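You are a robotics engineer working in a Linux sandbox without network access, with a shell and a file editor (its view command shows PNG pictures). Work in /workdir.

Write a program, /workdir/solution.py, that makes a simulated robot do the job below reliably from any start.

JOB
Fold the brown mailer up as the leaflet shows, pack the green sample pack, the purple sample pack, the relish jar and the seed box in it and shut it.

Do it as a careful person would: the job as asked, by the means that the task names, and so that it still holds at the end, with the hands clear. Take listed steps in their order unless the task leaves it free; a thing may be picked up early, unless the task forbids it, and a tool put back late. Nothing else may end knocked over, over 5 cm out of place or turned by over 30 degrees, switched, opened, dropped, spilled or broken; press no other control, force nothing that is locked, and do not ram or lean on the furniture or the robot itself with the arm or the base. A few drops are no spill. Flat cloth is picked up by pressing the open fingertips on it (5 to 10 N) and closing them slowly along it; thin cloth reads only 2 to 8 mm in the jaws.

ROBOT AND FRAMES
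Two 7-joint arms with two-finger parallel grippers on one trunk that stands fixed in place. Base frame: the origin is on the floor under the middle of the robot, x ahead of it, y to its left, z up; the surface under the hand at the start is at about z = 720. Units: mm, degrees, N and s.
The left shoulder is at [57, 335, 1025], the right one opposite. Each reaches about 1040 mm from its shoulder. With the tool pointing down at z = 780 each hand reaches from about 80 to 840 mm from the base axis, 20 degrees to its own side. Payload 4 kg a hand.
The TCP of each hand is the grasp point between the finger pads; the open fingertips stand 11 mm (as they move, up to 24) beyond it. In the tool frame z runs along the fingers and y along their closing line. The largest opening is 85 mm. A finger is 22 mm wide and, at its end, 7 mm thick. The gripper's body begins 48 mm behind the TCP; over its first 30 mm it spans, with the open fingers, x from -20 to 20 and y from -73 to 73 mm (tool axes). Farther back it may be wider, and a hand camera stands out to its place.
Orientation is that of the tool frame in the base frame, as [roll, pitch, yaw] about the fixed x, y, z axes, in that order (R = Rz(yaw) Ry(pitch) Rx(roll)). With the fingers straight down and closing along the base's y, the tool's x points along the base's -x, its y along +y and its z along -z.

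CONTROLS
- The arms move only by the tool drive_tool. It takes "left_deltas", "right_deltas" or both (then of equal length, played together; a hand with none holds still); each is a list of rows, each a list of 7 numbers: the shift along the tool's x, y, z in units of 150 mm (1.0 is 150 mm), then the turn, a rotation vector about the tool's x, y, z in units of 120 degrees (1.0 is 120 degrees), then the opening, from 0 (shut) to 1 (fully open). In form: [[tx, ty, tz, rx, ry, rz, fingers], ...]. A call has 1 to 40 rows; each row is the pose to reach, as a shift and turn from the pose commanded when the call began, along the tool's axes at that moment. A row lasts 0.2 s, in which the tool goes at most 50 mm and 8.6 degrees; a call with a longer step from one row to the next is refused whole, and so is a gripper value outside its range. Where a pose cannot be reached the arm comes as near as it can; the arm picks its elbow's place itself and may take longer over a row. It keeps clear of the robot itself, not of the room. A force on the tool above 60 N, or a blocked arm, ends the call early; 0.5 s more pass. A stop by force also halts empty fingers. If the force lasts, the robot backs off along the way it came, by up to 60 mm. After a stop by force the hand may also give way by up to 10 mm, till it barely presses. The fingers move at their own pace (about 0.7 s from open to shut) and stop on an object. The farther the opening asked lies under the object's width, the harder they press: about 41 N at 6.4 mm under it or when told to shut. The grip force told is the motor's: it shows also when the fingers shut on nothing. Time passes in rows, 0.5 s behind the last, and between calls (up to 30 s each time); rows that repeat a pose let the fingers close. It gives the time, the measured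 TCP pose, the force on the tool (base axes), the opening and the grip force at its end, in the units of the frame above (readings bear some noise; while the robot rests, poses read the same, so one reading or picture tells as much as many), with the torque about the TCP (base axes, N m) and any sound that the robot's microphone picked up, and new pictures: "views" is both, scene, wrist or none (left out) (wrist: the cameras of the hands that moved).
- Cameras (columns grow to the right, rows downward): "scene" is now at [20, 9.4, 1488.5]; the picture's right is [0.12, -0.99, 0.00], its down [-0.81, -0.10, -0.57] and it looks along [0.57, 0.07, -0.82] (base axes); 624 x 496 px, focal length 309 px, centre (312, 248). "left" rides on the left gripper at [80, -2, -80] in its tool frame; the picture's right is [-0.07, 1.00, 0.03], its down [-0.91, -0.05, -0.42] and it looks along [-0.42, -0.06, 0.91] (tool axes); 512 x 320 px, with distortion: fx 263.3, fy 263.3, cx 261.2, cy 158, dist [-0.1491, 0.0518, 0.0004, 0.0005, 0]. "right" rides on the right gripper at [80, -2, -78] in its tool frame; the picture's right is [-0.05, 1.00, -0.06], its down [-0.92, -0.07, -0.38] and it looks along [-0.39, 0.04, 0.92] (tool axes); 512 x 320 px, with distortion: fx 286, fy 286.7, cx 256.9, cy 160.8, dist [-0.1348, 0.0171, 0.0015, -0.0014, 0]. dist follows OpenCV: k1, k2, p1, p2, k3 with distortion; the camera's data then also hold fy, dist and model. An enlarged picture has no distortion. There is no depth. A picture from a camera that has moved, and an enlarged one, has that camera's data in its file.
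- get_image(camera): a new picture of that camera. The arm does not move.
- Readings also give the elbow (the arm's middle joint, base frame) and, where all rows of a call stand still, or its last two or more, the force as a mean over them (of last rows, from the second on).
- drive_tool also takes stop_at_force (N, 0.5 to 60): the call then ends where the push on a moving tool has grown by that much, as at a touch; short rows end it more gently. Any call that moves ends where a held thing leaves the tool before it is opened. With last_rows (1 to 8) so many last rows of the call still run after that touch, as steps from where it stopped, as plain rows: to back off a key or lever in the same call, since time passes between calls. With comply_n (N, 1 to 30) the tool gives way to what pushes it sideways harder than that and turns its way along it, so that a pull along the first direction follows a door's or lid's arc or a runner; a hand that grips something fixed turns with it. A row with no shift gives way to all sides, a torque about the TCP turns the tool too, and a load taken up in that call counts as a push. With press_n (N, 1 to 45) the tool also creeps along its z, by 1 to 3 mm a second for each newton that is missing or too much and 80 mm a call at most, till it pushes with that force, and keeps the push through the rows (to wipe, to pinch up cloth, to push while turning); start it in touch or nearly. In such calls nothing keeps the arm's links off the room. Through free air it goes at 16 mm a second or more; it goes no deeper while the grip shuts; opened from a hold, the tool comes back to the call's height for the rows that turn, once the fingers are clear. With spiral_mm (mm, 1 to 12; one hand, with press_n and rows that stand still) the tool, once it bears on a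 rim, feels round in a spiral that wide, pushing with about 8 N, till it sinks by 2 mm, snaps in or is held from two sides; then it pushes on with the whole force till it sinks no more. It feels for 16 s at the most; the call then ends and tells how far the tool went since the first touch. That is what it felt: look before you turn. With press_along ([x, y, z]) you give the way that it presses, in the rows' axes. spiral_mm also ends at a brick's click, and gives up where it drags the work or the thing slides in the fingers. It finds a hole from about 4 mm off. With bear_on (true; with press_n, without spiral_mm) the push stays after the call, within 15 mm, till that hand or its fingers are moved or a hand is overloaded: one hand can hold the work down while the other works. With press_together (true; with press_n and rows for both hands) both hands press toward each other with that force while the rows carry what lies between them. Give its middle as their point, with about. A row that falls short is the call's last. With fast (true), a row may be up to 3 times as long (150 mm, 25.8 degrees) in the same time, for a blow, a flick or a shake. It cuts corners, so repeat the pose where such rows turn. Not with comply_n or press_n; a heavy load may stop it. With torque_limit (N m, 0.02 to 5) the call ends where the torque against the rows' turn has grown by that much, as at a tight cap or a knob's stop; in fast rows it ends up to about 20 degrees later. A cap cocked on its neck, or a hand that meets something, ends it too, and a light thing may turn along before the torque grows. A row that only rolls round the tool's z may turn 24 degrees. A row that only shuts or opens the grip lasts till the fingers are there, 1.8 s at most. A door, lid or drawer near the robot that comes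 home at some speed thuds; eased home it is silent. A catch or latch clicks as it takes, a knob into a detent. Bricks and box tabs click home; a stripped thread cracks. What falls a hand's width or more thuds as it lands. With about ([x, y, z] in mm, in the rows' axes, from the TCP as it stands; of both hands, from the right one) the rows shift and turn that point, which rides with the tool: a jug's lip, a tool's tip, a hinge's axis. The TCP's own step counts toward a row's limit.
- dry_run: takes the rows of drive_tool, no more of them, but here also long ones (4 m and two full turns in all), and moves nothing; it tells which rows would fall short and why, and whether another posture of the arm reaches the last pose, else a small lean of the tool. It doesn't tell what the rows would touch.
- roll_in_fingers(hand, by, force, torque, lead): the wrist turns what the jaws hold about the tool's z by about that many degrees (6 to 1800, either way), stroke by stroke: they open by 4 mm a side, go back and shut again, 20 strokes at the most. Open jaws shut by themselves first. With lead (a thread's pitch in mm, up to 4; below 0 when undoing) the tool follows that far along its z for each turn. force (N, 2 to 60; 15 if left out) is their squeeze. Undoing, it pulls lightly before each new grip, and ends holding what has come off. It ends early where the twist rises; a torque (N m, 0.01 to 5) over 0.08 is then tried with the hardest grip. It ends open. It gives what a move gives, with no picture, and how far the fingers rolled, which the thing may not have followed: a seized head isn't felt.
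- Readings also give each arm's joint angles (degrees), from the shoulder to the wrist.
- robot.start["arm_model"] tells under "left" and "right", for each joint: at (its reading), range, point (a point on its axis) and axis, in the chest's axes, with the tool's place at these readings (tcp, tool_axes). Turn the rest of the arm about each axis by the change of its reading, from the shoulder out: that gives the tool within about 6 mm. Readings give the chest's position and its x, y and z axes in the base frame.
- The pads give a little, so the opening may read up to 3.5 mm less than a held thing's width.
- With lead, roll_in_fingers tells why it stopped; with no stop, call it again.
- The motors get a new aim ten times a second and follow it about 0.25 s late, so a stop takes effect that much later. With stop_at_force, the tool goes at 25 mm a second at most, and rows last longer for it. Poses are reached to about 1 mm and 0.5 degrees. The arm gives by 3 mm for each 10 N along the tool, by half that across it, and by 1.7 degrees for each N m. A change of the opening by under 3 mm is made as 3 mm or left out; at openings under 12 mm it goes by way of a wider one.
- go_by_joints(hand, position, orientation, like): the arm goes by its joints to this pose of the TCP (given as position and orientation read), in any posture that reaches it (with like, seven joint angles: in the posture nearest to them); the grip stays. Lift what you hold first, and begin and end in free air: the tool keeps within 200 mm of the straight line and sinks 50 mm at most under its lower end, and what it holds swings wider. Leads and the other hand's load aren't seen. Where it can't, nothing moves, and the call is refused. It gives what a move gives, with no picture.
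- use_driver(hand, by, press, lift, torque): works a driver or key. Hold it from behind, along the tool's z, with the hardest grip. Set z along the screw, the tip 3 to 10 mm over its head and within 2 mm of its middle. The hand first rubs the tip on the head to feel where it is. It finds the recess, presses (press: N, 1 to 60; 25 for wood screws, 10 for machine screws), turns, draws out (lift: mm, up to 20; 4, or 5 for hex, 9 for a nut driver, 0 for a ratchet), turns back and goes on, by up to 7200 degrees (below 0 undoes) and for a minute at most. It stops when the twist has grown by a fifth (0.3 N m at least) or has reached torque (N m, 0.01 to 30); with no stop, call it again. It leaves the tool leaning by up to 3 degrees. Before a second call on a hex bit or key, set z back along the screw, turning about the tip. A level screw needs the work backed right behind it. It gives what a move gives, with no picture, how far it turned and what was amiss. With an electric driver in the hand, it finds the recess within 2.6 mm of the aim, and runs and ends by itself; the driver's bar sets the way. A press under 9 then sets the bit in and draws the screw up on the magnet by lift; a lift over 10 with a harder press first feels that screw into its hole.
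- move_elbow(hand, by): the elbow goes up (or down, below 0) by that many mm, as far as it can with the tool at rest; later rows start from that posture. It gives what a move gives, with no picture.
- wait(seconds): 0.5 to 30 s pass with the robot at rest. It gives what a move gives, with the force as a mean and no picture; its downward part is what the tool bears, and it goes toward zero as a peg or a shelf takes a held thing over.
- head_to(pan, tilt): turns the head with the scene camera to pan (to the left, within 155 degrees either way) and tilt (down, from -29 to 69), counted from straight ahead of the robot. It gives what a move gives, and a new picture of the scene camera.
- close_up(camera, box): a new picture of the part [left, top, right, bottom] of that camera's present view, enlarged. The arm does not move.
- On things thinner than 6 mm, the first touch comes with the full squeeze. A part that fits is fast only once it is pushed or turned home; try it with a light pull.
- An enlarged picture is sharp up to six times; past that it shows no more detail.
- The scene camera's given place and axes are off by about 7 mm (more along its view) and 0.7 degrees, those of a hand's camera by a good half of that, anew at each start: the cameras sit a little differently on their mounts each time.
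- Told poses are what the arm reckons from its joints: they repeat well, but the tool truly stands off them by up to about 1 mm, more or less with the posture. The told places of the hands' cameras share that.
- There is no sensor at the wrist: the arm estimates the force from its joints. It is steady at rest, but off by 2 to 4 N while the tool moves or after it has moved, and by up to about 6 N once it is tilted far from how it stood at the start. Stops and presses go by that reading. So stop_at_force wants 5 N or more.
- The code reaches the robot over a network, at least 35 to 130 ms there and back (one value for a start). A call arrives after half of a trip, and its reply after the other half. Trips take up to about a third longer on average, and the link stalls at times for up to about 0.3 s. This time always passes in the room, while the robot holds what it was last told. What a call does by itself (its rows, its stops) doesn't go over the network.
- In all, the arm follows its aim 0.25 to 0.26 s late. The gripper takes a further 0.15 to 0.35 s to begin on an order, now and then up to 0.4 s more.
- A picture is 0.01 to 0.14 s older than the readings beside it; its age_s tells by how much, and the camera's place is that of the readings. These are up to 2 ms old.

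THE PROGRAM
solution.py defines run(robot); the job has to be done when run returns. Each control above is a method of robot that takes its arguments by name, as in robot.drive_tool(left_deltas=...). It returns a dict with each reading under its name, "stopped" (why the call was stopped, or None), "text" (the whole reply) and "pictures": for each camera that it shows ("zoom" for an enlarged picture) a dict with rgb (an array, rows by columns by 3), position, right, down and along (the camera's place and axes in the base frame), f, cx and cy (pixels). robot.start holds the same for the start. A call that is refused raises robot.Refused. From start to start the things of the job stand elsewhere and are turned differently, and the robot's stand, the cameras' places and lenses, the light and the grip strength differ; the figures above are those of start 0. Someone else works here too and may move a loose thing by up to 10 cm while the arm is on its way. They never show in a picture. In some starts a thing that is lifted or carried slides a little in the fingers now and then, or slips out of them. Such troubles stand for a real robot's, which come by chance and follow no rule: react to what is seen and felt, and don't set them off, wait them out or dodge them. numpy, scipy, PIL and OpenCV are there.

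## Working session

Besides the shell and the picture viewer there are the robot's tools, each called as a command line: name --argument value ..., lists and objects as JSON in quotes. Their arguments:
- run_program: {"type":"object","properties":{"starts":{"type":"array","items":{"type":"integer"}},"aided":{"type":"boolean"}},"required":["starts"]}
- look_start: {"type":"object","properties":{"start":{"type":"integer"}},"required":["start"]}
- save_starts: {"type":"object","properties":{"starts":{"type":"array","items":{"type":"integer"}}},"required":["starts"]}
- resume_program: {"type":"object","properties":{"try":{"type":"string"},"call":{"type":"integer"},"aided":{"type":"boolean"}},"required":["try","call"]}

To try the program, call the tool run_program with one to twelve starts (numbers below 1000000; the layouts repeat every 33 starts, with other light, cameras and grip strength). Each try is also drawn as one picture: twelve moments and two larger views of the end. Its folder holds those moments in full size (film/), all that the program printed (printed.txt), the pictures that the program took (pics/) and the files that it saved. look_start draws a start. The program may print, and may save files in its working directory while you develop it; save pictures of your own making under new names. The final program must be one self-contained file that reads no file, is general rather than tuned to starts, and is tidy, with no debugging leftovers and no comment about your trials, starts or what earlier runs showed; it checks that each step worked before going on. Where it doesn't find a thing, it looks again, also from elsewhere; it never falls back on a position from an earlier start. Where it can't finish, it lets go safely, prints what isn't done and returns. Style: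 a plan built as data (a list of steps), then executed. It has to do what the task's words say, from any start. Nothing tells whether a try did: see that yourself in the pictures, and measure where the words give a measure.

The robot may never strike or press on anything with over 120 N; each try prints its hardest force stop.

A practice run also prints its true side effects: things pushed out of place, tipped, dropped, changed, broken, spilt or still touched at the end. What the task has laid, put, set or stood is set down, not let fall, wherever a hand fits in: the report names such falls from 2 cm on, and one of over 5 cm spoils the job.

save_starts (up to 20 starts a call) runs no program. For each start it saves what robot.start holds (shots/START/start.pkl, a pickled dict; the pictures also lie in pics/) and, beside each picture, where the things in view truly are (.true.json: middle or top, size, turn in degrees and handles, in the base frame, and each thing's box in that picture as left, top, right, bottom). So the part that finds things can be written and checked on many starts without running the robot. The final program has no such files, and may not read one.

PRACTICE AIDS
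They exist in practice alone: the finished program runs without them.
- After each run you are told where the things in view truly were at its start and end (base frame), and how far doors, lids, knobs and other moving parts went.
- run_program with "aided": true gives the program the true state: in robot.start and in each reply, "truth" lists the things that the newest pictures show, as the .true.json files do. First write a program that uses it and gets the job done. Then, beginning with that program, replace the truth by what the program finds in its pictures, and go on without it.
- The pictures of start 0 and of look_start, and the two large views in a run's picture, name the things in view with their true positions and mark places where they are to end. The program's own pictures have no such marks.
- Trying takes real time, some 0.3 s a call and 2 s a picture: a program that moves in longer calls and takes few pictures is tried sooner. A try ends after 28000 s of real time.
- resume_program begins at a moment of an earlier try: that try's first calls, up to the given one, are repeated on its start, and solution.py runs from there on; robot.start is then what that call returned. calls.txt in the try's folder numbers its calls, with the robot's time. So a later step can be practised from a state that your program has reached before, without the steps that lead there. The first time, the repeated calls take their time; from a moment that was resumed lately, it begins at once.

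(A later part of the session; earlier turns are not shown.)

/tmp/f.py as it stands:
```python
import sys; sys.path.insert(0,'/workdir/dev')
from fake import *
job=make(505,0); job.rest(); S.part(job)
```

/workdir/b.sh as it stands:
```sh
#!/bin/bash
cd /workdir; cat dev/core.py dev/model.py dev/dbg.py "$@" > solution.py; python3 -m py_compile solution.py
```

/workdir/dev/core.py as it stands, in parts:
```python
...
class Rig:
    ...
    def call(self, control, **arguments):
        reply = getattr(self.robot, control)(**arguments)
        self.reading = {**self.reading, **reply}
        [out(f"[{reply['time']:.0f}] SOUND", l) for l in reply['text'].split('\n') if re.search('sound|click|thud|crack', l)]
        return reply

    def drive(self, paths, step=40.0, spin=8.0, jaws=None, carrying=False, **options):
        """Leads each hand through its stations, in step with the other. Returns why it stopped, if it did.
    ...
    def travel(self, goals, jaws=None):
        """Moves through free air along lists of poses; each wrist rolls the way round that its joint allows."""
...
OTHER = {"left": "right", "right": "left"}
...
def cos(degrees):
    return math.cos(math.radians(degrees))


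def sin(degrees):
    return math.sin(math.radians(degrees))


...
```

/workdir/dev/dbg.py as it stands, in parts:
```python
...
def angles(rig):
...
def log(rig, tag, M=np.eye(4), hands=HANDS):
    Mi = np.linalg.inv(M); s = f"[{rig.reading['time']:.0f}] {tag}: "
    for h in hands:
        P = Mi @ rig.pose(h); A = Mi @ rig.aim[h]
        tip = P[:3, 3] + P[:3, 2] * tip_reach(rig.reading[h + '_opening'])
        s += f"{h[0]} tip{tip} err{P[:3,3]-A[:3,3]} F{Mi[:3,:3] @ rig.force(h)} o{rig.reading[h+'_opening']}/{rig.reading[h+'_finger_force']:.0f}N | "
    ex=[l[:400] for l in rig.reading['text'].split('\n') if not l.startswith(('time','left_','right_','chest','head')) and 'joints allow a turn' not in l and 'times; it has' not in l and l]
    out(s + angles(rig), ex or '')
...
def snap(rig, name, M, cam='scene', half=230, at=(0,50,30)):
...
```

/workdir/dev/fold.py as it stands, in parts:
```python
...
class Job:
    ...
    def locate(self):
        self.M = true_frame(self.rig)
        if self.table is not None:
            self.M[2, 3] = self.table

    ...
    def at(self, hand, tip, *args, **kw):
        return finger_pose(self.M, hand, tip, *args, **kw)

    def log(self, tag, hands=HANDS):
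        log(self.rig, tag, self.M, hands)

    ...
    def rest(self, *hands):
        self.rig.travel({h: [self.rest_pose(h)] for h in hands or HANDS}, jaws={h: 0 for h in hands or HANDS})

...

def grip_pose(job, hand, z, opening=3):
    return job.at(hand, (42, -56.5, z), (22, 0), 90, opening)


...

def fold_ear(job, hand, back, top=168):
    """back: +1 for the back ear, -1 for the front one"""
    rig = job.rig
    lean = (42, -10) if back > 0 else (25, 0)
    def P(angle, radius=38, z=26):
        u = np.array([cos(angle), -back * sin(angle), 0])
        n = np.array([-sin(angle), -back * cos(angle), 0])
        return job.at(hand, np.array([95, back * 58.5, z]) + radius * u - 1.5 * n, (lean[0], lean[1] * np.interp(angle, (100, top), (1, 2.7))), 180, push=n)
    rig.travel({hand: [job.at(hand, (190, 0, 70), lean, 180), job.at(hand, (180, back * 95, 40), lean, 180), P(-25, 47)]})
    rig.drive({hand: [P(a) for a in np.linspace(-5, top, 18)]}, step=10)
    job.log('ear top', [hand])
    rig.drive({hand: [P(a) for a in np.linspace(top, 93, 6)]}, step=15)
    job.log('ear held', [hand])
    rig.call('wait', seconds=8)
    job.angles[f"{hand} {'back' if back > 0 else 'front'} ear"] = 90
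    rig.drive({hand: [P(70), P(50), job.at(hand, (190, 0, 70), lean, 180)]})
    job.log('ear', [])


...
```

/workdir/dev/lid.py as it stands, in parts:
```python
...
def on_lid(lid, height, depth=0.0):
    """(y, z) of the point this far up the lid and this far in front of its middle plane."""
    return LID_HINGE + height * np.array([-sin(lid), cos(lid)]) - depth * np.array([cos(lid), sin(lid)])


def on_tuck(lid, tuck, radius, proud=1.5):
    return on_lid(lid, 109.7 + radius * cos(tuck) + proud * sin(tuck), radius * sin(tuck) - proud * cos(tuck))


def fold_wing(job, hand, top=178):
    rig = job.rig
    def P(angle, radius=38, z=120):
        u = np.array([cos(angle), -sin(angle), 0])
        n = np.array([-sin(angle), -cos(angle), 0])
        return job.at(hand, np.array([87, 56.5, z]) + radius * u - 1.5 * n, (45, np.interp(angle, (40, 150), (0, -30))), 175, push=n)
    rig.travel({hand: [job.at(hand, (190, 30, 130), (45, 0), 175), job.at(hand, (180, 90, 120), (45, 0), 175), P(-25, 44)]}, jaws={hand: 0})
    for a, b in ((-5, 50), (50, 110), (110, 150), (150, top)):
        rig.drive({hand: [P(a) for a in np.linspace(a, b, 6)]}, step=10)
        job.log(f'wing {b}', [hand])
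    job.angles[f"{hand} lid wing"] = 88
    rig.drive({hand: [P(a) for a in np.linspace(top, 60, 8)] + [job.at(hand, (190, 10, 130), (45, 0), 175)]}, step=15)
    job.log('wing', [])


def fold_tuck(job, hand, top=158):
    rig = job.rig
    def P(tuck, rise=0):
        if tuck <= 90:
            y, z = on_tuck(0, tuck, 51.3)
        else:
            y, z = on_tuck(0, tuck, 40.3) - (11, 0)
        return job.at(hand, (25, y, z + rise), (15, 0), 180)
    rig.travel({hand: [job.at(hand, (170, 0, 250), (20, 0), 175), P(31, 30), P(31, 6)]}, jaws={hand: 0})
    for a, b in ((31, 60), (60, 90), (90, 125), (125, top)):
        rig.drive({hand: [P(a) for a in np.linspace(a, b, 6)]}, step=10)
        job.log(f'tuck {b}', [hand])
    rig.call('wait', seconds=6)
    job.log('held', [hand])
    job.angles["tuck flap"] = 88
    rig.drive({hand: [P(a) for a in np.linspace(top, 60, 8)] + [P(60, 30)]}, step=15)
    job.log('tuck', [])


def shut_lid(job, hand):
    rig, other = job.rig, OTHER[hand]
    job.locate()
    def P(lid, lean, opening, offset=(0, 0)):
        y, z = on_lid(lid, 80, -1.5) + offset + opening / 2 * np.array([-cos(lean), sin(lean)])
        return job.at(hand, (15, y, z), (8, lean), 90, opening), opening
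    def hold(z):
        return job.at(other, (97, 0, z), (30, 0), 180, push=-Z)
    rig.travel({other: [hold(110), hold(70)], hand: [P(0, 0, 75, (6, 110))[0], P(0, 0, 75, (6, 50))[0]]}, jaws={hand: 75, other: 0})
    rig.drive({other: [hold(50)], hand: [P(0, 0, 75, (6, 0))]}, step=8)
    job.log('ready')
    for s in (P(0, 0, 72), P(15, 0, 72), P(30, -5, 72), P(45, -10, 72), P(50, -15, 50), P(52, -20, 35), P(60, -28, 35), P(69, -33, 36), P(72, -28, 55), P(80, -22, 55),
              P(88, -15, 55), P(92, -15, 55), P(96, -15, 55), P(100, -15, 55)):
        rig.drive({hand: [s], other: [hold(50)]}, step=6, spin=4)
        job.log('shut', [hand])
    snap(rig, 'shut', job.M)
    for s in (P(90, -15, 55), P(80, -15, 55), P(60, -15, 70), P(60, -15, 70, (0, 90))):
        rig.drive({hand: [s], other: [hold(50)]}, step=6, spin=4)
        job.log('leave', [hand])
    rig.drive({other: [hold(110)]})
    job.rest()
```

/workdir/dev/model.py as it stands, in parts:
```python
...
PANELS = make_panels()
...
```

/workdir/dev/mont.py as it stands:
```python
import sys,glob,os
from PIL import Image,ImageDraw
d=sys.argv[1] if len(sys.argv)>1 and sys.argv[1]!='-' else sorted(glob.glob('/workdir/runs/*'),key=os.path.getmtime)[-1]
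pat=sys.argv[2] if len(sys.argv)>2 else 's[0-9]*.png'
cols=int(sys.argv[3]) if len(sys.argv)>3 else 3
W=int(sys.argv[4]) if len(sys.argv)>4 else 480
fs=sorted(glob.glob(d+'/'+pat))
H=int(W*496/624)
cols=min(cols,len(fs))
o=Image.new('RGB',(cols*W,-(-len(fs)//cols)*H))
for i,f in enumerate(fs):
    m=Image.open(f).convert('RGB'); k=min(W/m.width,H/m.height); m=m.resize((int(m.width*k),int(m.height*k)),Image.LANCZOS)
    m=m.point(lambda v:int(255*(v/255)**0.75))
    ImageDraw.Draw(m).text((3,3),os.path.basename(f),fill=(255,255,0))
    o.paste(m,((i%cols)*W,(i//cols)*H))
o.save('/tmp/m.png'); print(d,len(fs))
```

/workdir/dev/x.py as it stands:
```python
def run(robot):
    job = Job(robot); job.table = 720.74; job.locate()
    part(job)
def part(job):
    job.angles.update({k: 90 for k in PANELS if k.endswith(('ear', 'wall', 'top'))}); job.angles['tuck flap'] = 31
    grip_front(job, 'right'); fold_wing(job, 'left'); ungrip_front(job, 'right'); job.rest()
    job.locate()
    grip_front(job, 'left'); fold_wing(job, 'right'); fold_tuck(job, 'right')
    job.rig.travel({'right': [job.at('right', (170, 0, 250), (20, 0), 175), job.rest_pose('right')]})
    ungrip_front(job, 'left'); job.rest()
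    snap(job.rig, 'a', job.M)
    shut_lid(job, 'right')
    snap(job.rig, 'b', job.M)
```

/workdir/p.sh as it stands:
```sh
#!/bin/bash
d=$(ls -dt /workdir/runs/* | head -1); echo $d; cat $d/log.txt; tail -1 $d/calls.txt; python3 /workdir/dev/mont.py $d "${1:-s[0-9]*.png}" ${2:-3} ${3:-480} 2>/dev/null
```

```bash
cd /workdir && python3 - <<'E'
s=open('dev/fold.py').read()
old=s[s.index("def grip_pose(job"):s.index("def fold_ear(job")]
new='''def grip_pose(job, hand, z, forward=0):
    return job.at(hand, (42, -56.5 - forward, z), (22, 0), 90, 3)


def grip_front(job, hand, z=26):
    rig = job.rig
    rig.travel({hand: [grip_pose(job, hand, *p) for p in ((100, 40), (72, 30), (70, 6), (z, 5))]}, jaws={hand: 26})
    rig.drive({hand: [(grip_pose(job, hand, z), 0)]})
    rig.drive({hand: [grip_pose(job, hand, z - 8)]}, step=4)
    job.log('gripped', [hand])


def ungrip_front(job, hand, z=26):
    rig = job.rig
    rig.drive({hand: [grip_pose(job, hand, z)]}, step=4)
    rig.drive({hand: [(grip_pose(job, hand, z), 26)]})
    rig.drive({hand: [grip_pose(job, hand, *p) for p in ((z + 3, 6), (70, 6), (72, 30), (100, 50))]})


'''
s=s.replace(old,new)
open('dev/fold.py','w').write(s)
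s=open('dev/lid.py').read()
s=s.replace("(45, np.interp(angle, (40, 150), (0, -30)))","(50, np.interp(angle, (40, 150), (0, -38)))")
s=s[:s.index("def shut_lid(")]+'''def shut_lid(job, hand):
    rig = job.rig
    job.locate()
    def P(lid, lean, opening, offset=(0, 0)):
        y, z = on_lid(lid, 80, -1.5) + offset + opening / 2 * np.array([-cos(lean), sin(lean)])
        return job.at(hand, (0, y, z), (0, lean), 90, opening), opening
    rig.travel({hand: [job.at(hand, (170, 0, 230), (15, 0), 110), P(0, 22, 32, (4, 70))[0], P(0, 22, 32, (4, 40))[0]]}, jaws={hand: 32})
    for s in (P(0, 22, 32, (4, 15)), P(0, 22, 32), P(15, 7, 32), P(30, -8, 32), P(45, -22, 32), P(58, -33, 33), P(68, -38, 35), P(72, -30, 55), P(80, -22, 55),
              P(88, -15, 55), P(92, -15, 55), P(96, -15, 55), P(100, -15, 55)):
        rig.drive({hand: [s]}, step=6, spin=4)
        job.log('shut', [hand])
    snap(rig, 'shut', job.M)
    for s in (P(90, -15, 55), P(80, -15, 55), P(60, -15, 70), P(60, -15, 70, (0, 90))):
        rig.drive({hand: [s]}, step=6, spin=4)
        job.log('leave', [hand])
    job.rest()
'''
open('dev/lid.py','w').write(s)
s=open('dev/x.py').read()
s=s.replace("grip_front(job, 'right')","grip_front(job, 'right', 18)").replace("grip_front(job, 'left')","grip_front(job, 'left', 18)")
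open('dev/x.py','w').write(s)
E
./b.sh dev/fold.py dev/lid.py dev/x.py; python3 /tmp/f.py | cut -c1-220 | grep -E "J|hands|far|grip"
```

```text
4s grip_front:475<part:647 n1 rT:fW=0@0 rB:fW=0@0
5s grip_front:476<part:647 n2 rT:fW=0@0 rB:fW=0@0
20s ungrip_front:482<part:647 n2 rT:fW=0@0 rB:fW=0@0
27s grip_front:475<part:649 n1 lT:fW=0@0 lB:fW=0@0
28s grip_front:476<part:649 n2 lT:fW=0@0 lB:fW=0@0
63s ungrip_front:482<part:651 n2 lT:fW=0@0 lB:fW=0@0
69s shut_lid:632<part:653 n10 rJ4=6@8 rJ6=-5@8 rfar=-3@8
71s shut_lid:635<part:653 n5 rJ6=4@0 rfar=7@0 rT:tuck=0@4
```

resume_program --try "runs/029_start2" --call 171 --aided true

```text
start 2: the program ran to its end; ended at 503 s after 57 calls; force stops 1, the hardest at 68 N; side effects: none; picture: runs/030_start2/film.png
truly, at the start (base frame, mm): brown mailer middle [462.0, -13.0, 722.0], turned -110.0 degrees; sample pack middle [705.0, -333.0, 738.0], turned -49.0 degrees; brown mailer inside top [466.0, -14.0, 723.0], turned -110.0 degrees; sample pack middle [737.0, 140.0, 738.0], turned -112.0 degrees; relish jar middle [702.0, 282.0, 738.0], turned -94.0 degrees; seed box middle [558.0, -293.0, 729.0], turned 107.0 degrees; brown mailer left inner wall middle [527.0, 168.0, 722.0], turned to 0.0 degrees (shut 90.0, open 0.0); brown mailer left wall top middle [516.0, 138.0, 722.0], turned to 0.0 degrees (shut 90.0, open 0.0); brown mailer left outer wall middle [505.0, 107.0, 722.0], turned to -0.0 degrees (shut 90.0, open 0.0); brown mailer left back ear middle [582.0, 72.0, 722.0], turned to 0.0 degrees (shut 90.0, open 0.0); brown mailer left front ear middle [423.0, 128.0, 722.0], turned to -0.0 degrees (shut 90.0, open 0.0); brown mailer left lid wing middle [659.0, 32.0, 722.0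], turned to 0.0 degrees (shut 90.0, open 0.0); brown mailer right back ear middle [501.0, -154.0, 722.0], turned to 0.0 degrees (shut 90.0, open 0.0); brown mailer right lid wing middle [586.0, -172.0, 722.0], turned to 0.0 degrees (shut 90.0, open 0.0); brown mailer back wall middle [543.0, -42.0, 722.0], turned to -0.0 degrees (shut 90.0, open 0.0); brown mailer front wall middle [382.0, 16.0, 722.0], turned to 0.0 degrees (shut 90.0, open 0.0)
truly, at the end (base frame, mm): brown mailer middle [452.0, -1.0, 722.0], turned -90.0 degrees; sample pack middle [705.0, -333.0, 738.0], turned -49.0 degrees; brown mailer inside top [456.0, -1.0, 723.0], turned -90.0 degrees; sample pack middle [737.0, 140.0, 738.0], turned -112.0 degrees; relish jar middle [702.0, 282.0, 738.0], turned -94.0 degrees; seed box middle [558.0, -293.0, 729.0], turned 107.0 degrees; brown mailer right lid wing middle [470.0, -91.0, 827.0], turned to 82.8 degrees (shut 90.0, open 0.0); brown mailer left lid wing middle [471.0, 88.0, 827.0], turned to 82.8 degrees (shut 90.0, open 0.0); brown mailer right wall top middle [451.0, -96.0, 780.0], turned to 93.7 degrees (shut 90.0, open 0.0); brown mailer left wall top middle [452.0, 94.0, 780.0], turned to 93.7 degrees (shut 90.0, open 0.0); brown mailer right outer wall middle [451.0, -100.0, 751.0], turned to 89.5 degrees (shut 90.0, open 0.0); brown mailer right inner wall middle [451.0, -93.0, 751.0], turned to 85.6 degrees (shut 90.0, open 0.0); brown mailer left outer wall middle [452.0, 97.0, 751.0], turned to 89.5 degrees (shut 90.0, open 0.0); brown mailer left back ear middle [483.0, 94.0, 749.0], turned to 89.5 degrees (shut 90.0, open 0.0); brown mailer left inner wall middle [452.0, 90.0, 751.0], turned to 85.6 degrees (shut 90.0, open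 0.0); brown mailer left front ear middle [421.0, 94.0, 750.0], turned to 89.5 degrees (shut 90.0, open 0.0)
truly, parts that move: brown mailer left inner wall turns from 90 (shut) to 0 (open) degrees: 0 at the start, 0 to 109.3 on the way, 85.6 at the end; brown mailer left wall top turns from 90 (shut) to 0 (open) degrees: 0 at the start, 0 to 95 on the way, 93.7 at the end; brown mailer left outer wall turns from 90 (shut) to 0 (open) degrees: -0 at the start, -0.1 to 91 on the way, 89.5 at the end; brown mailer left back ear turns from 90 (shut) to 0 (open) degrees: 0 at the start, 0 to 106.9 on the way, 89.5 at the end; brown mailer left front ear turns from 90 (shut) to 0 (open) degrees: -0 at the start, -0 to 107.8 on the way, 89.5 at the end; brown mailer left lid wing turns from 90 (shut) to 0 (open) degrees: 0 at the start, 0 to 160.5 on the way, 82.8 at the end; brown mailer right back ear turns from 90 (shut) to 0 (open) degrees: 0 at the start, 0 to 104.1 on the way, 89.5 at the end; brown mailer right lid wing turns from 90 (shut) to 0 (open) degrees: 0 at the start, 0 to 160.5 on the way, 82.8 at the end
```

```bash
cd /workdir && ./p.sh "s[0-9]*.png" 3 480 | cut -c1-260
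```

```text
/workdir/runs/030_start2
[396] gripped: r tip[ 42.9 -56.6  16.4] err[ 0.8 -0.1  6.5] F[ 3.6 -3.4 16.5] o2.9/29N | M505,2,722 y-90 t0 LfE=90 RWt=93 RbE=90 RfE=90 RiW=87 RlidWg=1 RoW=90 bW=90 fW=90 
[402] wing 50: l tip[-122.4   36.   119.6] err[-1.6  0.8 -0.3] F[-1.3  5.1 -0.1] o0.0/25N | M504,2,724 y-89 t2 LWt=93 LbE=90 LlidWg=27 LoW=90 fW=91 
[404] wing 110: l tip[-82.6  18.  118.8] err[-1.8 -0.4 -1.1] F[-1.5  2.4 -2.4] o0.0/26N | M507,1,723 y-90 t1 LiW=86 LlidWg=109 
[406] wing 150: l tip[-59.4  28.6 119.4] err[-0.2 -0.1 -0.5] F[ 1.5  0.8 -0.2] o0.0/25N | M507,1,722 y-91 t0 LlidWg=139 fW=90 lid=-2 tuck=30 
[408] wing 178: l tip[-49.6  42.9 119.4] err[-0.1 -0.5 -0.5] F[ 1.4  1.1 -1.7] o0.0/25N | LlidWg=160 lid=-4 
[412] wing: M506,1,722 y-90 t0 LlidWg=83 bW=89 lid=-2 
[424] gripped: l tip[-42.1 -56.   18.3] err[0.  0.5 8.4] F[-0.5 -2.2 17.1] o2.9/29N | M505,0,722 y-90 t0 lid=-1 
[428] wing 50: r tip[122.4  35.1 119.2] err[ 1.6 -0.  -0.6] F[ 1.1  2.4 -0.9] o0.0/27N | M505,0,724 y-90 t2 RlidWg=30 fW=91 
[431] wing 110: r tip[ 82.7  16.8 118.5] err[ 1.9 -1.5 -1.4] F[ 1.6  1.4 -1.6] o0.0/27N | M507,1,723 y-90 t1 RlidWg=107 
[433] wing 150: r tip[ 60.   27.4 119.5] err[ 0.9 -1.2 -0.4] F[ 0.6 -2.1  0.4] o0.0/28N | M507,1,722 y-89 t0 RlidWg=139 fW=90 lid=-2 
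[435] wing 178: r tip[ 50.1  41.9 119.2] err[ 0.7 -1.4 -0.7] F[ 0.8 -3.3 -0.1] o0.0/27N | RlidWg=160 lid=-4 
[439] wing: M507,1,722 y-90 t0 RlidWg=83 
[444] tuck 60: r tip[ 25.7  11.9 198.1] err[ 0.7 -0.9  2. ] F[ 1.  -0.3  4.8] o0.0/28N | lid=-1 tuck=60 
[446] tuck 90: r tip[ 25.7   4.2 171.6] err[ 0.7 -1.   0.9] F[-0.3 -1.   4.3] o0.0/27N | tuck=92 
[448] tuck 125: r tip[ 25.8  10.9 147.5] err[ 0.8 -0.6  0.2] F[-1.9 -3.1  3.5] o0.0/27N | lid=-2 tuck=121 
[449] tuck 158: r tip[ 25.5  27.8 132. ] err[ 0.5 -1.1 -0.4] F[-0.8 -2.1  2.9] o0.0/28N | lid=-4 tuck=145 
[456] held: r tip[ 25.8  27.8 132. ] err[ 0.8 -1.1 -0.4] F[-0.6 -2.2  1.5] o0.0/28N | M507,0,722 y-90 t0  
[459] tuck: lid=-1 tuck=86 
[474] shut: r tip[  1.   46.  159.2] err[ 0.8 -1.1 -1.3] F[-0.6  1.1  2.3] o32.0/0N | M506,0,722 y-90 t0 tuck=99 
[475] shut: r tip[  1.4  42.3 145.6] err[ 1.2 -0.8  0.1] F[-0.8 -0.4  5.3] o32.3/1N | bW=90 lid=4 tuck=123 
[476] shut: r tip[  2.   20.5 138.8] err[ 1.8 -0.8 -0.3] F[-1.  -1.2  3.2] o32.3/1N | M499,-1,722 y-90 t0 bW=91 lid=8 tuck=127 
[478] shut: r tip[  1.5   1.4 127.7] err[ 1.4 -0.6  0.3] F[-1.1 -0.1  3.2] o32.6/2N | M484,-1,722 y-90 t0 lid=12 tuck=138 
[480] shut: r tip[  1.7 -14.3 110.8] err[ 1.6 -0.3 -0.3] F[-1.4  0.4  4. ] o32.6/2N | M468,-1,722 y-90 t0 lid=18 tuck=146 
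[481] shut: r tip[  1.5 -23.7  96.9] err[1.5 0.7 2.7] F[-1.1 -0.2  8.1] o33.3/4N | lid=31 tuck=144 
[483] shut: r tip[  0.7 -32.7  90.4] err[ 0.7 -1.1  8.8] F[ 1.4 -7.  18.6] o47.4/32N | M464,0,722 y-90 t0 LWt=95 LlidWg=86 RWt=95 RiW=85 RlidWg=86 lid=36 tuck=126 
[484] shut: r tip[  0.8 -40.5  78.8] err[0.7 2.  6.8] F[-0.6 -0.3 12.6] o54.4/26N | M456,-1,722 y-90 t0 LWt=94 RWt=94 RiW=86 lid=37 tuck=111 
[486] shut: r tip[ -0.  -41.2  80.3] err[-0.   5.6 14.8] F[ 0.6  1.3 25.1] o57.9/19N | M458,0,722 y-90 t0 lid=34 tuck=108 
[487] shut: r tip[ -0.2 -40.9  83.7] err[-0.2  7.7 25.7] F[ 6.4 -1.9 43.1] o59.2/21N | LlidWg=83 RlidWg=83 lid=31 tuck=107 
[488] shut: r tip[ -0.6 -41.3  82.8] err[-0.5  7.3 30.2] F[ 9.1 -5.2 49.6] o59.5/22N | lid=32 
[489] shut: r tip[ -0.7 -40.7  82.4] err[-0.6  7.5 35.4] F[10.7 -8.  58. ] o59.5/22N |  
STOP 489.8 stopped in row 1 (right hand): the force on the tool passed its limit at 68 N (the readings are from after the stop); the commanded pose is now the measured one
[490] shut: r tip[ -1.  -38.4  85. ] err[0. 0. 0.] F[-1.  -2.6  8.9] o54.4/5N | M455,0,722 y-91 t0 lid=28 tuck=112 ['stops so far: 1, the hardest at 68 N', 'stopped in row 1 (right hand): the force on the tool passed its limit at 68 N (the readings are from af
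[492] leave: r tip[ -2.6 -41.   84.4] err[-2.4  7.9 28.8] F[ 8.3 -6.1 50.6] o60.8/20N | M458,1,722 y-91 t0 lid=30 tuck=106 ['stops so far: 1, the hardest at 68 N']
[494] leave: r tip[ -3.1 -40.6  85.8] err[-2.8  7.2 16.9] F[ 0.5  2.5 29.9] o58.9/18N | M457,1,722 y-91 t0 lid=28 tuck=107 ['stops so far: 1, the hardest at 68 N']
[496] leave: r tip[  0.3 -47.3  88.2] err[ 0.3 -1.2 -3.6] F[-1.9 -2.5  1.5] o70.4/0N | M457,-1,722 y-90 t0 lid=29 tuck=93 ['stops so far: 1, the hardest at 68 N']
[500] leave: r tip[ -0.6 -45.5 178. ] err[-0.6  0.5 -3.8] F[-0.9 -2.2  0.7] o70.4/0N | M452,-1,722 y-90 t0 lid=16 tuck=84 ['stops so far: 1, the hardest at 68 N']
228 502.7 s close_up
/workdir/runs/030_start2 3
```

View /tmp/m.png

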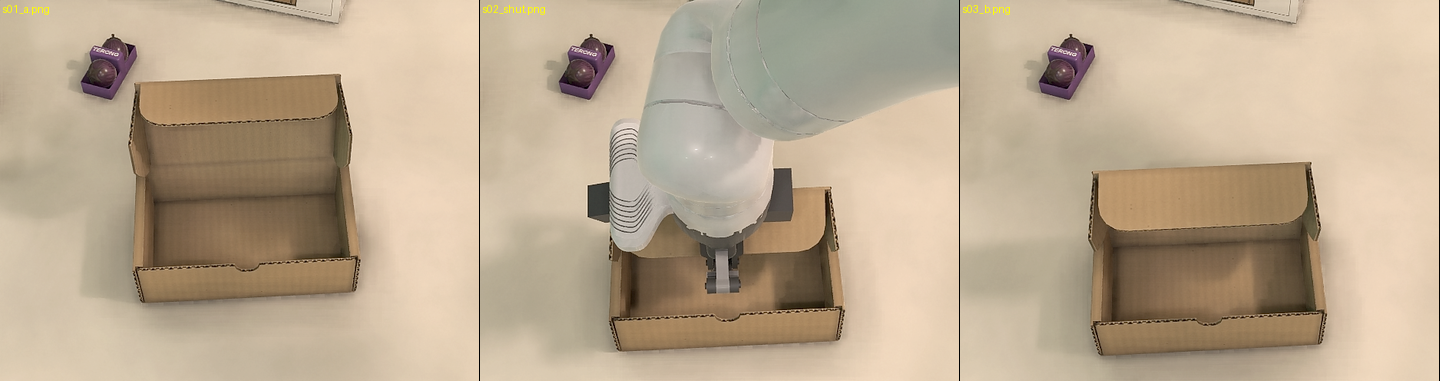

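```bash
cd /workdir && python3 - <<'E'
s=open('dev/lid.py').read()
a=s.index("def fold_wing("); b=s.index("def fold_tuck(")
s=s[:a]+'''def fold_wing(job, hand, top=184):
    rig = job.rig
    def P(angle, radius=40, z=120):
        u = np.array([cos(angle), -sin(angle), 0])
        n = np.array([-sin(angle), -cos(angle), 0])
        return job.at(hand, np.array([87, 56.5, z]) + radius * u - 1.5 * n, (58, np.interp(angle, (40, 150), (0, -45))), 90, push=n)
    rig.travel({hand: [job.at(hand, (190, 30, 130), (58, 0), 90), job.at(hand, (180, 90, 120), (58, 0), 90), P(-25, 46)]}, jaws={hand: 0})
    for a, b in ((-5, 110), (110, top)):
        rig.drive({hand: [P(a) for a in np.linspace(a, b, 10)]}, step=10)
        job.log(f'wing {b}', [hand])
    rig.call('wait', seconds=7)
    job.log('held', [hand])
    rig.drive({hand: [P(a) for a in np.linspace(top, 60, 8)] + [job.at(hand, (190, 10, 130), (58, 0), 90)]}, step=15)
    job.angles[f"{hand} lid wing"] = 96
    job.log('wing', [])


'''+s[b:s.index("def shut_lid(")]+'''def shut_lid(job, hand):
    rig, other = job.rig, OTHER[hand]
    job.locate()
    def P(lid, lean, opening, offset=(0, 0)):
        y, z = on_lid(lid, 80, -1.5) + offset + opening / 2 * np.array([-cos(lean), sin(lean)])
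        return job.at(hand, (10, y, z), (8, lean), -90, opening), opening
    def block(x, y, z):
        return job.at(other, (x, y, z), (58, -25), 180, push=Y)
    rig.travel({hand: [job.at(hand, (190, 0, 220), (15, 0), -90), P(0, 5, 40, (4, 70))[0], P(0, 15, 40, (4, 40))[0]],
                other: [block(150, -100, 110), block(20, -85, 50), block(5, -59, 42)]}, jaws={hand: 40, other: 0})
    for s in (P(0, 20, 40, (4, 15)), P(0, 20, 40, (0, 8)), P(15, 12, 40, (0, 6)), P(30, 0, 38, (0, 3)), P(45, -15, 36), P(58, -28, 35), P(68, -35, 36)):
        rig.drive({hand: [s]}, step=6, spin=4)
        job.log('shut')
    rig.travel({other: [block(60, -85, 50), block(170, -100, 110)]})
    for s in (P(72, -30, 55), P(80, -22, 55), P(88, -15, 55), P(92, -15, 55), P(96, -15, 55)):
        rig.drive({hand: [s]}, step=6, spin=4)
        job.log('shut', [hand])
    snap(rig, 'shut', job.M)
    for s in (P(90, -15, 55), P(80, -15, 55), P(60, -15, 70), P(60, -15, 70, (0, 60))):
        rig.drive({hand: [s]}, step=6, spin=4)
        job.log('leave', [hand])
    rig.travel({hand: [job.at(hand, (0, -40, 140), (8, 0), -90)]}, jaws={hand: 0})
    for z in (80, 62, 56, 50, 44, 60, 70, 140):
        rig.drive({hand: [job.at(hand, (0, -40, z), (8, 0), -90)]}, step=8)
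        job.log('press', [hand])
    job.rest()
    rig.call('wait', seconds=10)
    job.log('end', [])
'''
open('dev/lid.py','w').write(s)
open('dev/x.py','w').write('''def run(robot):
    job = Job(robot); job.table = 720.74; job.locate()
    part(job)
def part(job):
    job.angles.update({k: 90 for k in PANELS if k.endswith(('ear', 'wall', 'top'))}); job.angles['tuck flap'] = 31
    grip_front(job, 'left', 18); fold_tuck(job, 'right')
    job.rig.travel({'right': [job.at('right', (190, 0, 230), (30, 0), 140)]})
    fold_wing(job, 'right'); ungrip_front(job, 'left'); job.rest()
    job.locate()
    grip_front(job, 'right', 18); fold_wing(job, 'left'); ungrip_front(job, 'right'); job.rest()
    snap(job.rig, 'a', job.M)
    shut_lid(job, 'right')
    snap(job.rig, 'b', job.M)
''')
s=open('dev/dbg.py').read()
s=s.replace("('time','left_','right_','chest','head')","('time','left_','right_','chest','head','stop','heard')")
open('dev/dbg.py','w').write(s)
E
./b.sh dev/fold.py dev/lid.py dev/x.py; python3 /tmp/f.py | cut -c1-200 | grep -E "J|hands|far|wing"
```

```text
31s fold_wing:600<part:663 n15 rT:RlidWg=0@1
34s fold_wing:600<part:663 n10 rB:tuck=0@9 rB:RlidWg=0@9 rT:lid=0@9 rB:lid=2@9
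44s fold_wing:604<part:663 n15 rT:lid=0@0 rB:lid=2@0 rB:tuck=0@0 rB:RlidWg=0@0
60s fold_wing:600<part:665 n15 lT:LlidWg=0@1
63s fold_wing:600<part:665 n10 lB:tuck=0@9 lB:LlidWg=0@9 lT:lid=0@9 lB:lid=2@9
73s fold_wing:604<part:665 n15 lT:lid=0@0 lB:lid=2@0 lB:tuck=0@0 lB:LlidWg=0@0
86s shut_lid:636<part:667 n35 lJ4=6@29 lT:fW=1@34 lB:fW=5@34
95s shut_lid:639<part:667 n5 rB:tuck=0@0 hands=30@4
96s shut_lid:639<part:667 n3 rJ7=3@2 hands=13@2
97s shut_lid:641<part:667 n5 lJ4=7@3
98s shut_lid:643<part:667 n3 rJ7=3@0 rT:fW=2@1
99s shut_lid:643<part:667 n2 rJ7=4@0
```

```bash
cd /workdir && python3 - <<'E'
s=open('dev/lid.py').read()
s=s.replace("radius=40, z=120","radius=40, z=113").replace("(0, -45))), 90, push=n)","(0, -50))), np.interp(angle, (40, 150), (90, 72)), push=n)")
s=s.replace("(8, lean), -90, opening","(8, lean), 90, opening").replace("(15, 0), -90)","(15, 0), 90)").replace("(8, 0), -90)","(8, 0), 90)")
s=s.replace(", P(45, -15, 36), P(58, -28, 35), P(68, -35, 36)):",", P(42, -10, 36)):").replace("for s in (P(72, -30, 55),","for s in (P(50, -20, 35), P(58, -28, 35), P(68, -35, 36), P(72, -30, 55),")
open('dev/lid.py','w').write(s)
E
./b.sh dev/fold.py dev/lid.py dev/x.py; python3 /tmp/f.py | cut -c1-200 | grep -E "J|hands|far|wing"
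```

```text
31s fold_wing:600<part:663 n15 rT:RlidWg=0@1
34s fold_wing:600<part:663 n10 rT:lid=0@9 rB:RlidWg=0@9 rB:lid=2@9
44s fold_wing:604<part:663 n14 rT:lid=0@0 rB:lid=2@0 rB:RlidWg=0@0
60s fold_wing:600<part:665 n15 lT:LlidWg=0@1
62s fold_wing:600<part:665 n10 lT:lid=0@9 lB:LlidWg=0@9 lB:lid=2@9
73s fold_wing:604<part:665 n14 lT:lid=0@0 lB:lid=2@0 lB:LlidWg=0@0
82s shut_lid:636<part:667 n15 lJ4=6@9 lT:fW=1@14 lB:fW=5@14
90s shut_lid:641<part:667 n5 lJ4=7@3
```

resume_program --try "runs/029_start2" --call 171 --aided true

```text
start 2: the program ran to its end; ended at 535 s after 66 calls; force stops 0; side effects: none; picture: runs/031_start2/film.png
truly, at the start (base frame, mm): brown mailer middle [462.0, -13.0, 722.0], turned -110.0 degrees; sample pack middle [705.0, -333.0, 738.0], turned -49.0 degrees; brown mailer inside top [466.0, -14.0, 723.0], turned -110.0 degrees; sample pack middle [737.0, 140.0, 738.0], turned -112.0 degrees; relish jar middle [702.0, 282.0, 738.0], turned -94.0 degrees; seed box middle [558.0, -293.0, 729.0], turned 107.0 degrees; brown mailer left inner wall middle [527.0, 168.0, 722.0], turned to 0.0 degrees (shut 90.0, open 0.0); brown mailer left wall top middle [516.0, 138.0, 722.0], turned to 0.0 degrees (shut 90.0, open 0.0); brown mailer left outer wall middle [505.0, 107.0, 722.0], turned to -0.0 degrees (shut 90.0, open 0.0); brown mailer left back ear middle [582.0, 72.0, 722.0], turned to 0.0 degrees (shut 90.0, open 0.0); brown mailer left front ear middle [423.0, 128.0, 722.0], turned to -0.0 degrees (shut 90.0, open 0.0); brown mailer left lid wing middle [659.0, 32.0, 722.0], turned to 0.0 degrees (shut 90.0, open 0.0); brown mailer right back ear middle [501.0, -154.0, 722.0], turned to 0.0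 degrees (shut 90.0, open 0.0); brown mailer right lid wing middle [586.0, -172.0, 722.0], turned to 0.0 degrees (shut 90.0, open 0.0); brown mailer back wall middle [543.0, -42.0, 722.0], turned to -0.0 degrees (shut 90.0, open 0.0); brown mailer front wall middle [382.0, 16.0, 722.0], turned to 0.0 degrees (shut 90.0, open 0.0)
truly, at the end (base frame, mm): brown mailer middle [522.0, -6.0, 722.0], turned -92.0 degrees; sample pack middle [705.0, -333.0, 738.0], turned -49.0 degrees; brown mailer inside top [526.0, -6.0, 723.0], turned -92.0 degrees; sample pack middle [737.0, 140.0, 738.0], turned -112.0 degrees; relish jar middle [702.0, 282.0, 738.0], turned -94.0 degrees; seed box middle [558.0, -293.0, 729.0], turned 107.0 degrees; brown mailer right lid wing middle [516.0, -89.0, 796.0], turned to 98.7 degrees (shut 90.0, open 0.0); brown mailer right wall top middle [518.0, -101.0, 780.0], turned to 92.7 degrees (shut 90.0, open 0.0); brown mailer left lid wing middle [523.0, 78.0, 796.0], turned to 99.6 degrees (shut 90.0, open 0.0); brown mailer left wall top middle [526.0, 89.0, 780.0], turned to 92.8 degrees (shut 90.0, open 0.0); brown mailer right outer wall middle [518.0, -104.0, 751.0], turned to 89.5 degrees (shut 90.0, open 0.0); brown mailer right inner wall middle [518.0, -97.0, 751.0], turned to 86.6 degrees (shut 90.0, open 0.0); brown mailer left outer wall middle [526.0, 93.0, 751.0], turned to 89.5 degrees (shut 90.0, open 0.0); brown mailer left inner wall middle [525.0, 85.0, 751.0], turned to 86.5 degrees (shut 90.0, open 0.0); brown mailer tuck flap middle [467.0, -4.0, 832.0], turned to 67.8 degrees (shut 90.0, open 0.0); brown mailer lid middle [533.0, -6.0, 813.0], turned to 52.4 degrees (shut 90.0, open 0.0)
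truly, parts that move: brown mailer left inner wall turns from 90 (shut) to 0 (open) degrees: 0 at the start, 0 to 86.5 on the way, 86.5 at the end; brown mailer left wall top turns from 90 (shut) to 0 (open) degrees: 0 at the start, 0 to 92.8 on the way, 92.8 at the end; brown mailer left outer wall turns from 90 (shut) to 0 (open) degrees: -0 at the start, -0 to 89.5 on the way, 89.5 at the end; brown mailer left back ear turns from 90 (shut) to 0 (open) degrees: 0 at the start, 0 to 0 on the way, 0 at the end; brown mailer left front ear turns from 90 (shut) to 0 (open) degrees: -0 at the start, -0 to -0 on the way, -0 at the end; brown mailer left lid wing turns from 90 (shut) to 0 (open) degrees: 0 at the start, 0 to 168.8 on the way, 99.6 at the end; brown mailer right back ear turns from 90 (shut) to 0 (open) degrees: 0 at the start, 0 to 0 on the way, 0 at the end; brown mailer right lid wing turns from 90 (shut) to 0 (open) degrees: 0 at the start, 0 to 167.9 on the way, 98.7 at the end
```

```bash
cd /workdir && ./p.sh "s[0-9]*.png" 3 480 | grep -v "tuck [0-9]" | cut -c1-260
```

```text
/workdir/runs/031_start2
[397] gripped: l tip[-42.3 -56.2  17.5] err[-0.3  0.3  7.5] F[-1.4 -3.5 17.2] o2.9/29N | M505,1,722 y-90 t0 LWt=93 LiW=86 LlidWg=1 LoW=90 RWt=93 RiW=87 RoW=90 bW=90 fW=90 
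[413] held: r tip[ 25.   27.3 132.3] err[-0.  -1.6 -0.1] F[-1.7 -2.4  2.4] o0.0/27N |  
[416] tuck: lid=-1 tuck=89 
[424] wing 110: r tip[ 81.7  15.4 112.3] err[ 1.4 -1.  -0.6] F[ 2.4 -0.   0.4] o0.0/27N | M506,1,723 y-90 t1 RlidWg=112 fW=91 lid=2 
[427] wing 184: r tip[ 47.   50.7 112. ] err[ 0.5 -0.8 -0.9] F[-0.1 -1.5 -1.5] o0.0/27N | M507,1,722 y-90 t0 RlidWg=168 fW=90 lid=-4 
[434] held: r tip[ 47.1  50.7 112.1] err[ 0.6 -0.8 -0.8] F[-0.7 -1.6 -0.9] o0.0/27N |  
[438] wing: RlidWg=99 lid=-1 
[450] gripped: r tip[ 43.4 -56.8  16.8] err[ 1.4 -0.3  6.8] F[ 1.6 -3.5 17.8] o2.9/29N | M505,2,722 y-90 t0  
[457] wing 110: l tip[-81.8  16.1 112.8] err[-1.6 -0.3 -0.2] F[-1.7  3.5 -0.9] o0.0/27N | M506,2,723 y-90 t1 LlidWg=113 fW=91 lid=3 tuck=88 
[460] wing 184: l tip[-47.5  51.6 112.8] err[-1.  -0.  -0.1] F[ 1.4  1.6 -2.3] o0.0/27N | M506,2,722 y-90 t0 LlidWg=169 fW=90 lid=-4 
[468] held: l tip[-47.6  51.5 112.9] err[-1.1 -0.1 -0. ] F[ 1.8  1.7 -2.1] o0.0/28N | LlidWg=168 
[472] wing: LlidWg=100 lid=-1 
[485] shut: l tip[ -5.3 -70.4  41.3] err[-0.2  0.  -0.6] F[1.2 2.4 0.4] o0.0/27N | r tip[  9.8  42.1 159.5] err[-0.4 -1.1 -1.9] F[-0.8 -1.   1.4] o40.0/0N | M506,0,722 y-90 t0 bW=90 lid=0 tuck=97 
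[486] shut: l tip[ -5.3 -70.4  41.2] err[-0.2  0.  -0.7] F[1.2 2.4 0.4] o0.0/27N | r tip[ 10.6  39.1 153.5] err[ 0.4 -0.1 -0.9] F[-0.5  0.2  3.4] o40.0/0N | M507,0,722 y-90 t0 lid=2 tuck=104 
[488] shut: l tip[ -5.2 -70.8  41.3] err[-0.2 -0.4 -0.6] F[1.5 1.4 0.5] o0.0/27N | r tip[ 11.4  17.5 146.5] err[ 1.3 -0.2 -0.9] F[-0.1  0.3  3.7] o40.3/1N | M502,-1,722 y-90 t0 bW=91 lid=10 tuck=107 
[489] shut: l tip[ -5.4 -70.5  41.3] err[-0.3 -0.1 -0.6] F[1.9 1.7 0.6] o0.0/27N | r tip[ 10.4  -2.5 131.7] err[ 0.3 -1.3 -0.9] F[0.1 1.7 2.5] o38.4/2N | M502,0,722 y-91 t0 lid=26 tuck=111 
[491] shut: l tip[ -5.3 -70.5  41.3] err[-0.2 -0.1 -0.6] F[1.5 1.8 1.2] o0.0/28N | r tip[ 11.1 -14.9 115.6] err[ 1.1 -1.2 -1.3] F[-0.1 -1.3  2.3] o36.8/0N | M502,-1,722 y-92 t0 lid=39 tuck=116 
[496] shut: r tip[ 11.2 -21.3 106.2] err[ 0.9 -0.7 -0.9] F[-1.8 -0.8  2.8] o44.5/5N | M504,-2,722 y-92 t0 lid=45 tuck=110 
[497] shut: r tip[ 10.8 -26.5  94.5] err[ 0.7 -0.4 -0.4] F[-1.1 -0.1  2.7] o35.2/2N | M504,-2,722 y-93 t0 lid=56 tuck=116 
[498] shut: r tip[ 11.3 -33.1  79.9] err[ 1.2 -1.3 -0.5] F[-2.  -0.8  2.6] o34.9/2N | M505,-4,722 y-93 t0 lid=67 tuck=112 
[500] shut: r tip[ 10.6 -43.5  71.5] err[ 0.5 -0.7 -0.4] F[-0.1 -1.7  2.9] o55.0/1N | M503,-4,722 y-93 t0 lid=70 tuck=104 
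[501] shut: r tip[ 10.8 -48.5  63.8] err[ 0.7 -1.  -0.8] F[-1.3  0.5  1.5] o55.0/1N | lid=79 tuck=99 
[502] shut: r tip[ 11.  -50.4  57.1] err[ 0.9 -0.5  0.5] F[-0.9 -1.2  3.5] o55.0/1N | fW=89 lid=86 tuck=93 
[502] shut: r tip[ 10.4 -51.3  51. ] err[ 0.3 -1.2 -0. ] F[-1.3 -1.4  2.1] o55.0/1N | M502,-4,722 y-93 t0 lid=91 tuck=90 
[503] shut: r tip[  9.9 -49.4  50.4] err[-0.2  0.2  4.6] F[-1.  -1.6 11.6] o56.0/3N | M503,-3,722 y-93 t0 tuck=89 
[505] leave: r tip[ 11.4 -51.   52.8] err[ 1.3 -0.9 -1. ] F[-0.1 -0.5 -0.4] o54.7/0N | M502,-5,722 y-93 t0 lid=90 tuck=90 
[506] leave: r tip[ 11.7 -49.6  66.5] err[ 1.6 -1.  -1.2] F[-0.1 -2.   1.7] o54.7/0N | M503,-4,722 y-93 t0 lid=80 tuck=98 
[507] leave: r tip[ 11.6 -46.6  91.1] err[ 1.5 -0.8 -0.8] F[-0.2 -3.5  1.6] o70.4/0N | M502,-5,722 y-93 t0 lid=58 tuck=89 
[510] leave: r tip[ 10.9 -46.6 150.8] err[ 0.8 -0.8 -1.1] F[-1.3 -2.6  0.5] o70.4/0N | M500,-4,722 y-93 t0 lid=52 tuck=88 
[514] press: r tip[  1.  -40.8  78.3] err[ 0.9 -0.8 -1.7] F[-1.1 -0.8  1.5] o0.0/27N | M518,-5,722 y-92 t0 fW=90 lid=80 tuck=77 
[515] press: r tip[ -0.1 -40.4  66.2] err[-0.2 -0.5  4.2] F[-0.  -0.7 11.1] o0.0/28N | M521,-5,722 y-92 t0 fW=91 lid=86 tuck=56 
[516] press: r tip[ -0.7 -39.2  64.9] err[-0.8  0.6  8.9] F[ 1.4 -2.4 18. ] o0.0/27N | M522,-5,722 y-93 t0 tuck=48 
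[516] press: r tip[ -0.7 -39.2  64.4] err[-0.8  0.5 14.4] F[ 2.1 -3.3 28. ] o0.0/27N | lid=87 tuck=44 
[517] press: r tip[ -0.4 -39.2  64.1] err[-0.6  0.5 20.1] F[ 4.5 -6.4 38.2] o0.0/27N | tuck=39 
[518] press: r tip[ -0.4 -39.4  64.5] err[-0.5  0.5  4.5] F[-2.8  0.   8.1] o0.0/27N | tuck=38 
[519] press: r tip[  1.2 -40.9  68.4] err[ 1.1 -0.9 -1.6] F[ 0.1 -1.1  1.8] o0.0/28N | M520,-7,722 y-93 t0 lid=85 tuck=60 
[522] press: r tip[  0.5 -40.5 139.1] err[ 0.4 -0.5 -0.9] F[-1.3 -0.4  0.9] o0.0/28N | M522,-6,722 y-92 t0 lid=52 tuck=68 
[535] end:  
237 534.8 s close_up
/workdir/runs/031_start2 3
```

View /tmp/m.png

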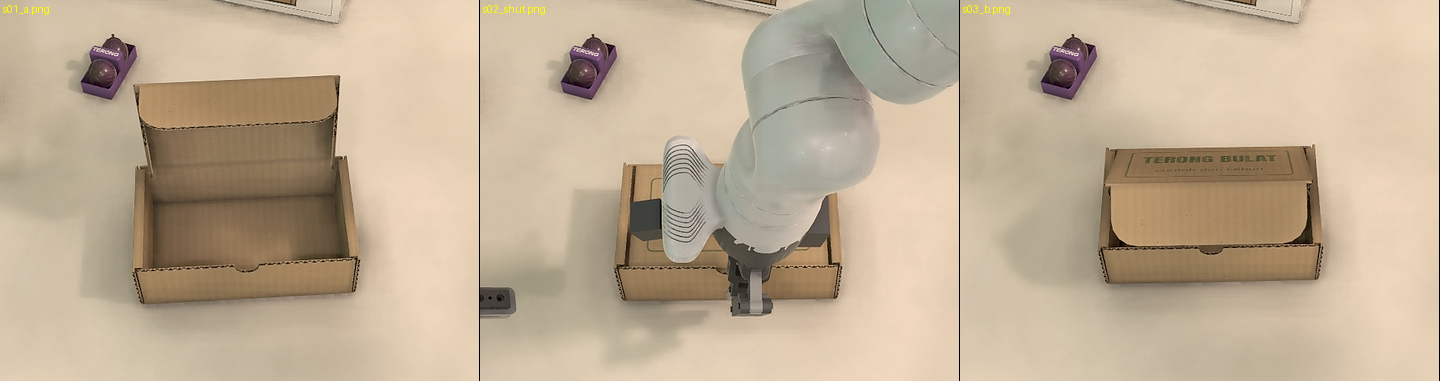

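```bash
cd /workdir && python3 - <<'E'
s=open('dev/lid.py').read()
s=s.replace("top=184","top=179").replace("def fold_tuck(job, hand, top=158)","def fold_tuck(job, hand, top=100)")
s=s.replace("((31, 60), (60, 90), (90, 125), (125, top))","((31, 70), (70, top))").replace("    rig.call('wait', seconds=6)\n    job.log('held', [hand])\n    job.angles[\"tuck flap\"] = 88\n","    job.angles[\"tuck flap\"] = 50\n")
s=s.replace("np.linspace(top, 60, 8)] + [P(60, 30)]","np.linspace(top, 45, 5)] + [P(45, 20)]")
s=s[:s.index("def shut_lid(")]+'''def shut_lid(job, hand):
    rig, other = job.rig, OTHER[hand]
    def cage(lid, tuck, lean, radius=38, slack=0, rise=0):
        front, across = on_tuck(lid, tuck, radius), np.array([cos(lean), -sin(lean)])
        normal = np.array([cos(lid), sin(lid)])
        opening = (on_lid(lid, 0, -1.5) - front) @ normal / (across @ normal) + slack
        y, z = front + across * opening / 2
        return job.at(hand, (10, y, z + rise), (0, lean), 90, opening), opening
    def P(lid, lean, opening, offset=(0, 0)):
        y, z = on_lid(lid, 72, -1.5) + offset + opening / 2 * np.array([-cos(lean), sin(lean)])
        return job.at(hand, (10, y, z), (0, lean), 90, opening), opening
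    def block(x, y, z):
        return job.at(other, (x, y, z), (58, 25), 90, push=-Y)
    rig.travel({hand: [cage(0, 45, 10, slack=12, rise=25)[0]]}, jaws={hand: 40})
    for s in (cage(0, 50, 12, slack=10), cage(0, 70, 16, slack=5), cage(0, 92, 20)):
        rig.drive({hand: [s]}, step=6, spin=4)
        job.log('cage', [hand])
    ungrip_front(job, other)
    rig.travel({other: [job.at(other, (170, -80, 110), (30, 0), 90), block(170, 100, 90), block(20, 85, 35), block(-5, 58.5, 30)]}, jaws={other: 0})
    for s in (cage(15, 95, 8), cage(30, 98, -5), cage(45, 103, -18), cage(57, 110, -28), cage(68, 109, -35), P(72, -30, 62), P(80, -22, 62), P(88, -15, 62), P(94, -15, 62)):
        rig.drive({hand: [s]}, step=6, spin=4)
        job.log('shut', [hand])
    rig.call('wait', seconds=10)
    job.log('held')
    snap(rig, 'shut', job.M)
    rig.travel({other: [block(20, 85, 35), block(170, 100, 90)]})
    for s in (P(90, -15, 62), P(85, -15, 62), P(60, -15, 70), P(60, -15, 70, (0, 60))):
        rig.drive({hand: [s]}, step=6, spin=4)
        job.log('leave', [hand])
    job.rest()
    rig.call('wait', seconds=20)
    job.log('end', [])
'''
open('dev/lid.py','w').write(s)
open('dev/x.py','w').write('''def run(robot):
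    job = Job(robot); job.table = 720.74; job.locate()
    part(job)
def part(job):
    job.angles.update({k: 90 for k in PANELS if k.endswith(('ear', 'wall', 'top'))}); job.angles['tuck flap'] = 31
    grip_front(job, 'right', 18); fold_wing(job, 'left'); ungrip_front(job, 'right'); job.rest()
    job.locate()
    grip_front(job, 'left', 18); fold_wing(job, 'right'); fold_tuck(job, 'right')
    shut_lid(job, 'right')
    snap(job.rig, 'b', job.M)
''')
E
./b.sh dev/fold.py dev/lid.py dev/x.py; python3 /tmp/f.py | cut -c1-200 | grep -E "J|hands|far|wing|lB|lT"
```

```text
12s fold_wing:600<part:663 n15 lT:LlidWg=0@1
14s fold_wing:600<part:663 n10 lT:lid=0@9 lB:lid=5@9 lB:LlidWg=1@9
25s fold_wing:604<part:663 n14 lT:lid=0@0 lB:lid=5@0 lB:LlidWg=1@0
33s grip_front:475<part:665 n1 lT:fW=0@0 lB:fW=0@0
34s grip_front:476<part:665 n2 lT:fW=0@0 lB:fW=0@0
41s fold_wing:600<part:665 n15 rT:RlidWg=0@1
43s fold_wing:600<part:665 n10 rT:lid=0@9 rB:lid=5@9 rB:RlidWg=1@9
54s fold_wing:604<part:665 n14 rT:lid=0@0 rB:lid=5@0 rB:RlidWg=1@0
71s ungrip_front:482<shut_lid:643 n4 lT:fW=0@0 lB:fW=0@0 lB:LlidWg=3@3
71s ungrip_front:483<shut_lid:643 n1 lB:LlidWg=3@0
76s shut_lid:644<part:666 n14 lB:lid=0@12 lB:LlidWg=0@13 lT:bW=0@13 lB:bW=0@13
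99s shut_lid:651<part:666 n5 lB:lid=0@0 lB:LlidWg=0@0
```

```bash
cd /workdir && sed -i 's/(58, 25), 90, push=-Y/(56, 35), 0, push=-Y/; s/    ungrip_front(job, other)/    ungrip_front(job, other, 18)/' dev/lid.py && ./b.sh dev/fold.py dev/lid.py dev/x.py; python3 /tmp/f.py | cut -c1-200 | grep -E "shut_lid" | grep -E "J|hands|far|lB|lT"
```

```text
70s ungrip_front:482<shut_lid:643 n2 lT:fW=0@0 lB:fW=0@0
72s ungrip_front:484<shut_lid:643 n5 lB:fW=6@0
77s shut_lid:644<part:666 n21 lT:bW=0@20 lB:lid=1@20 lB:LlidWg=3@20
```

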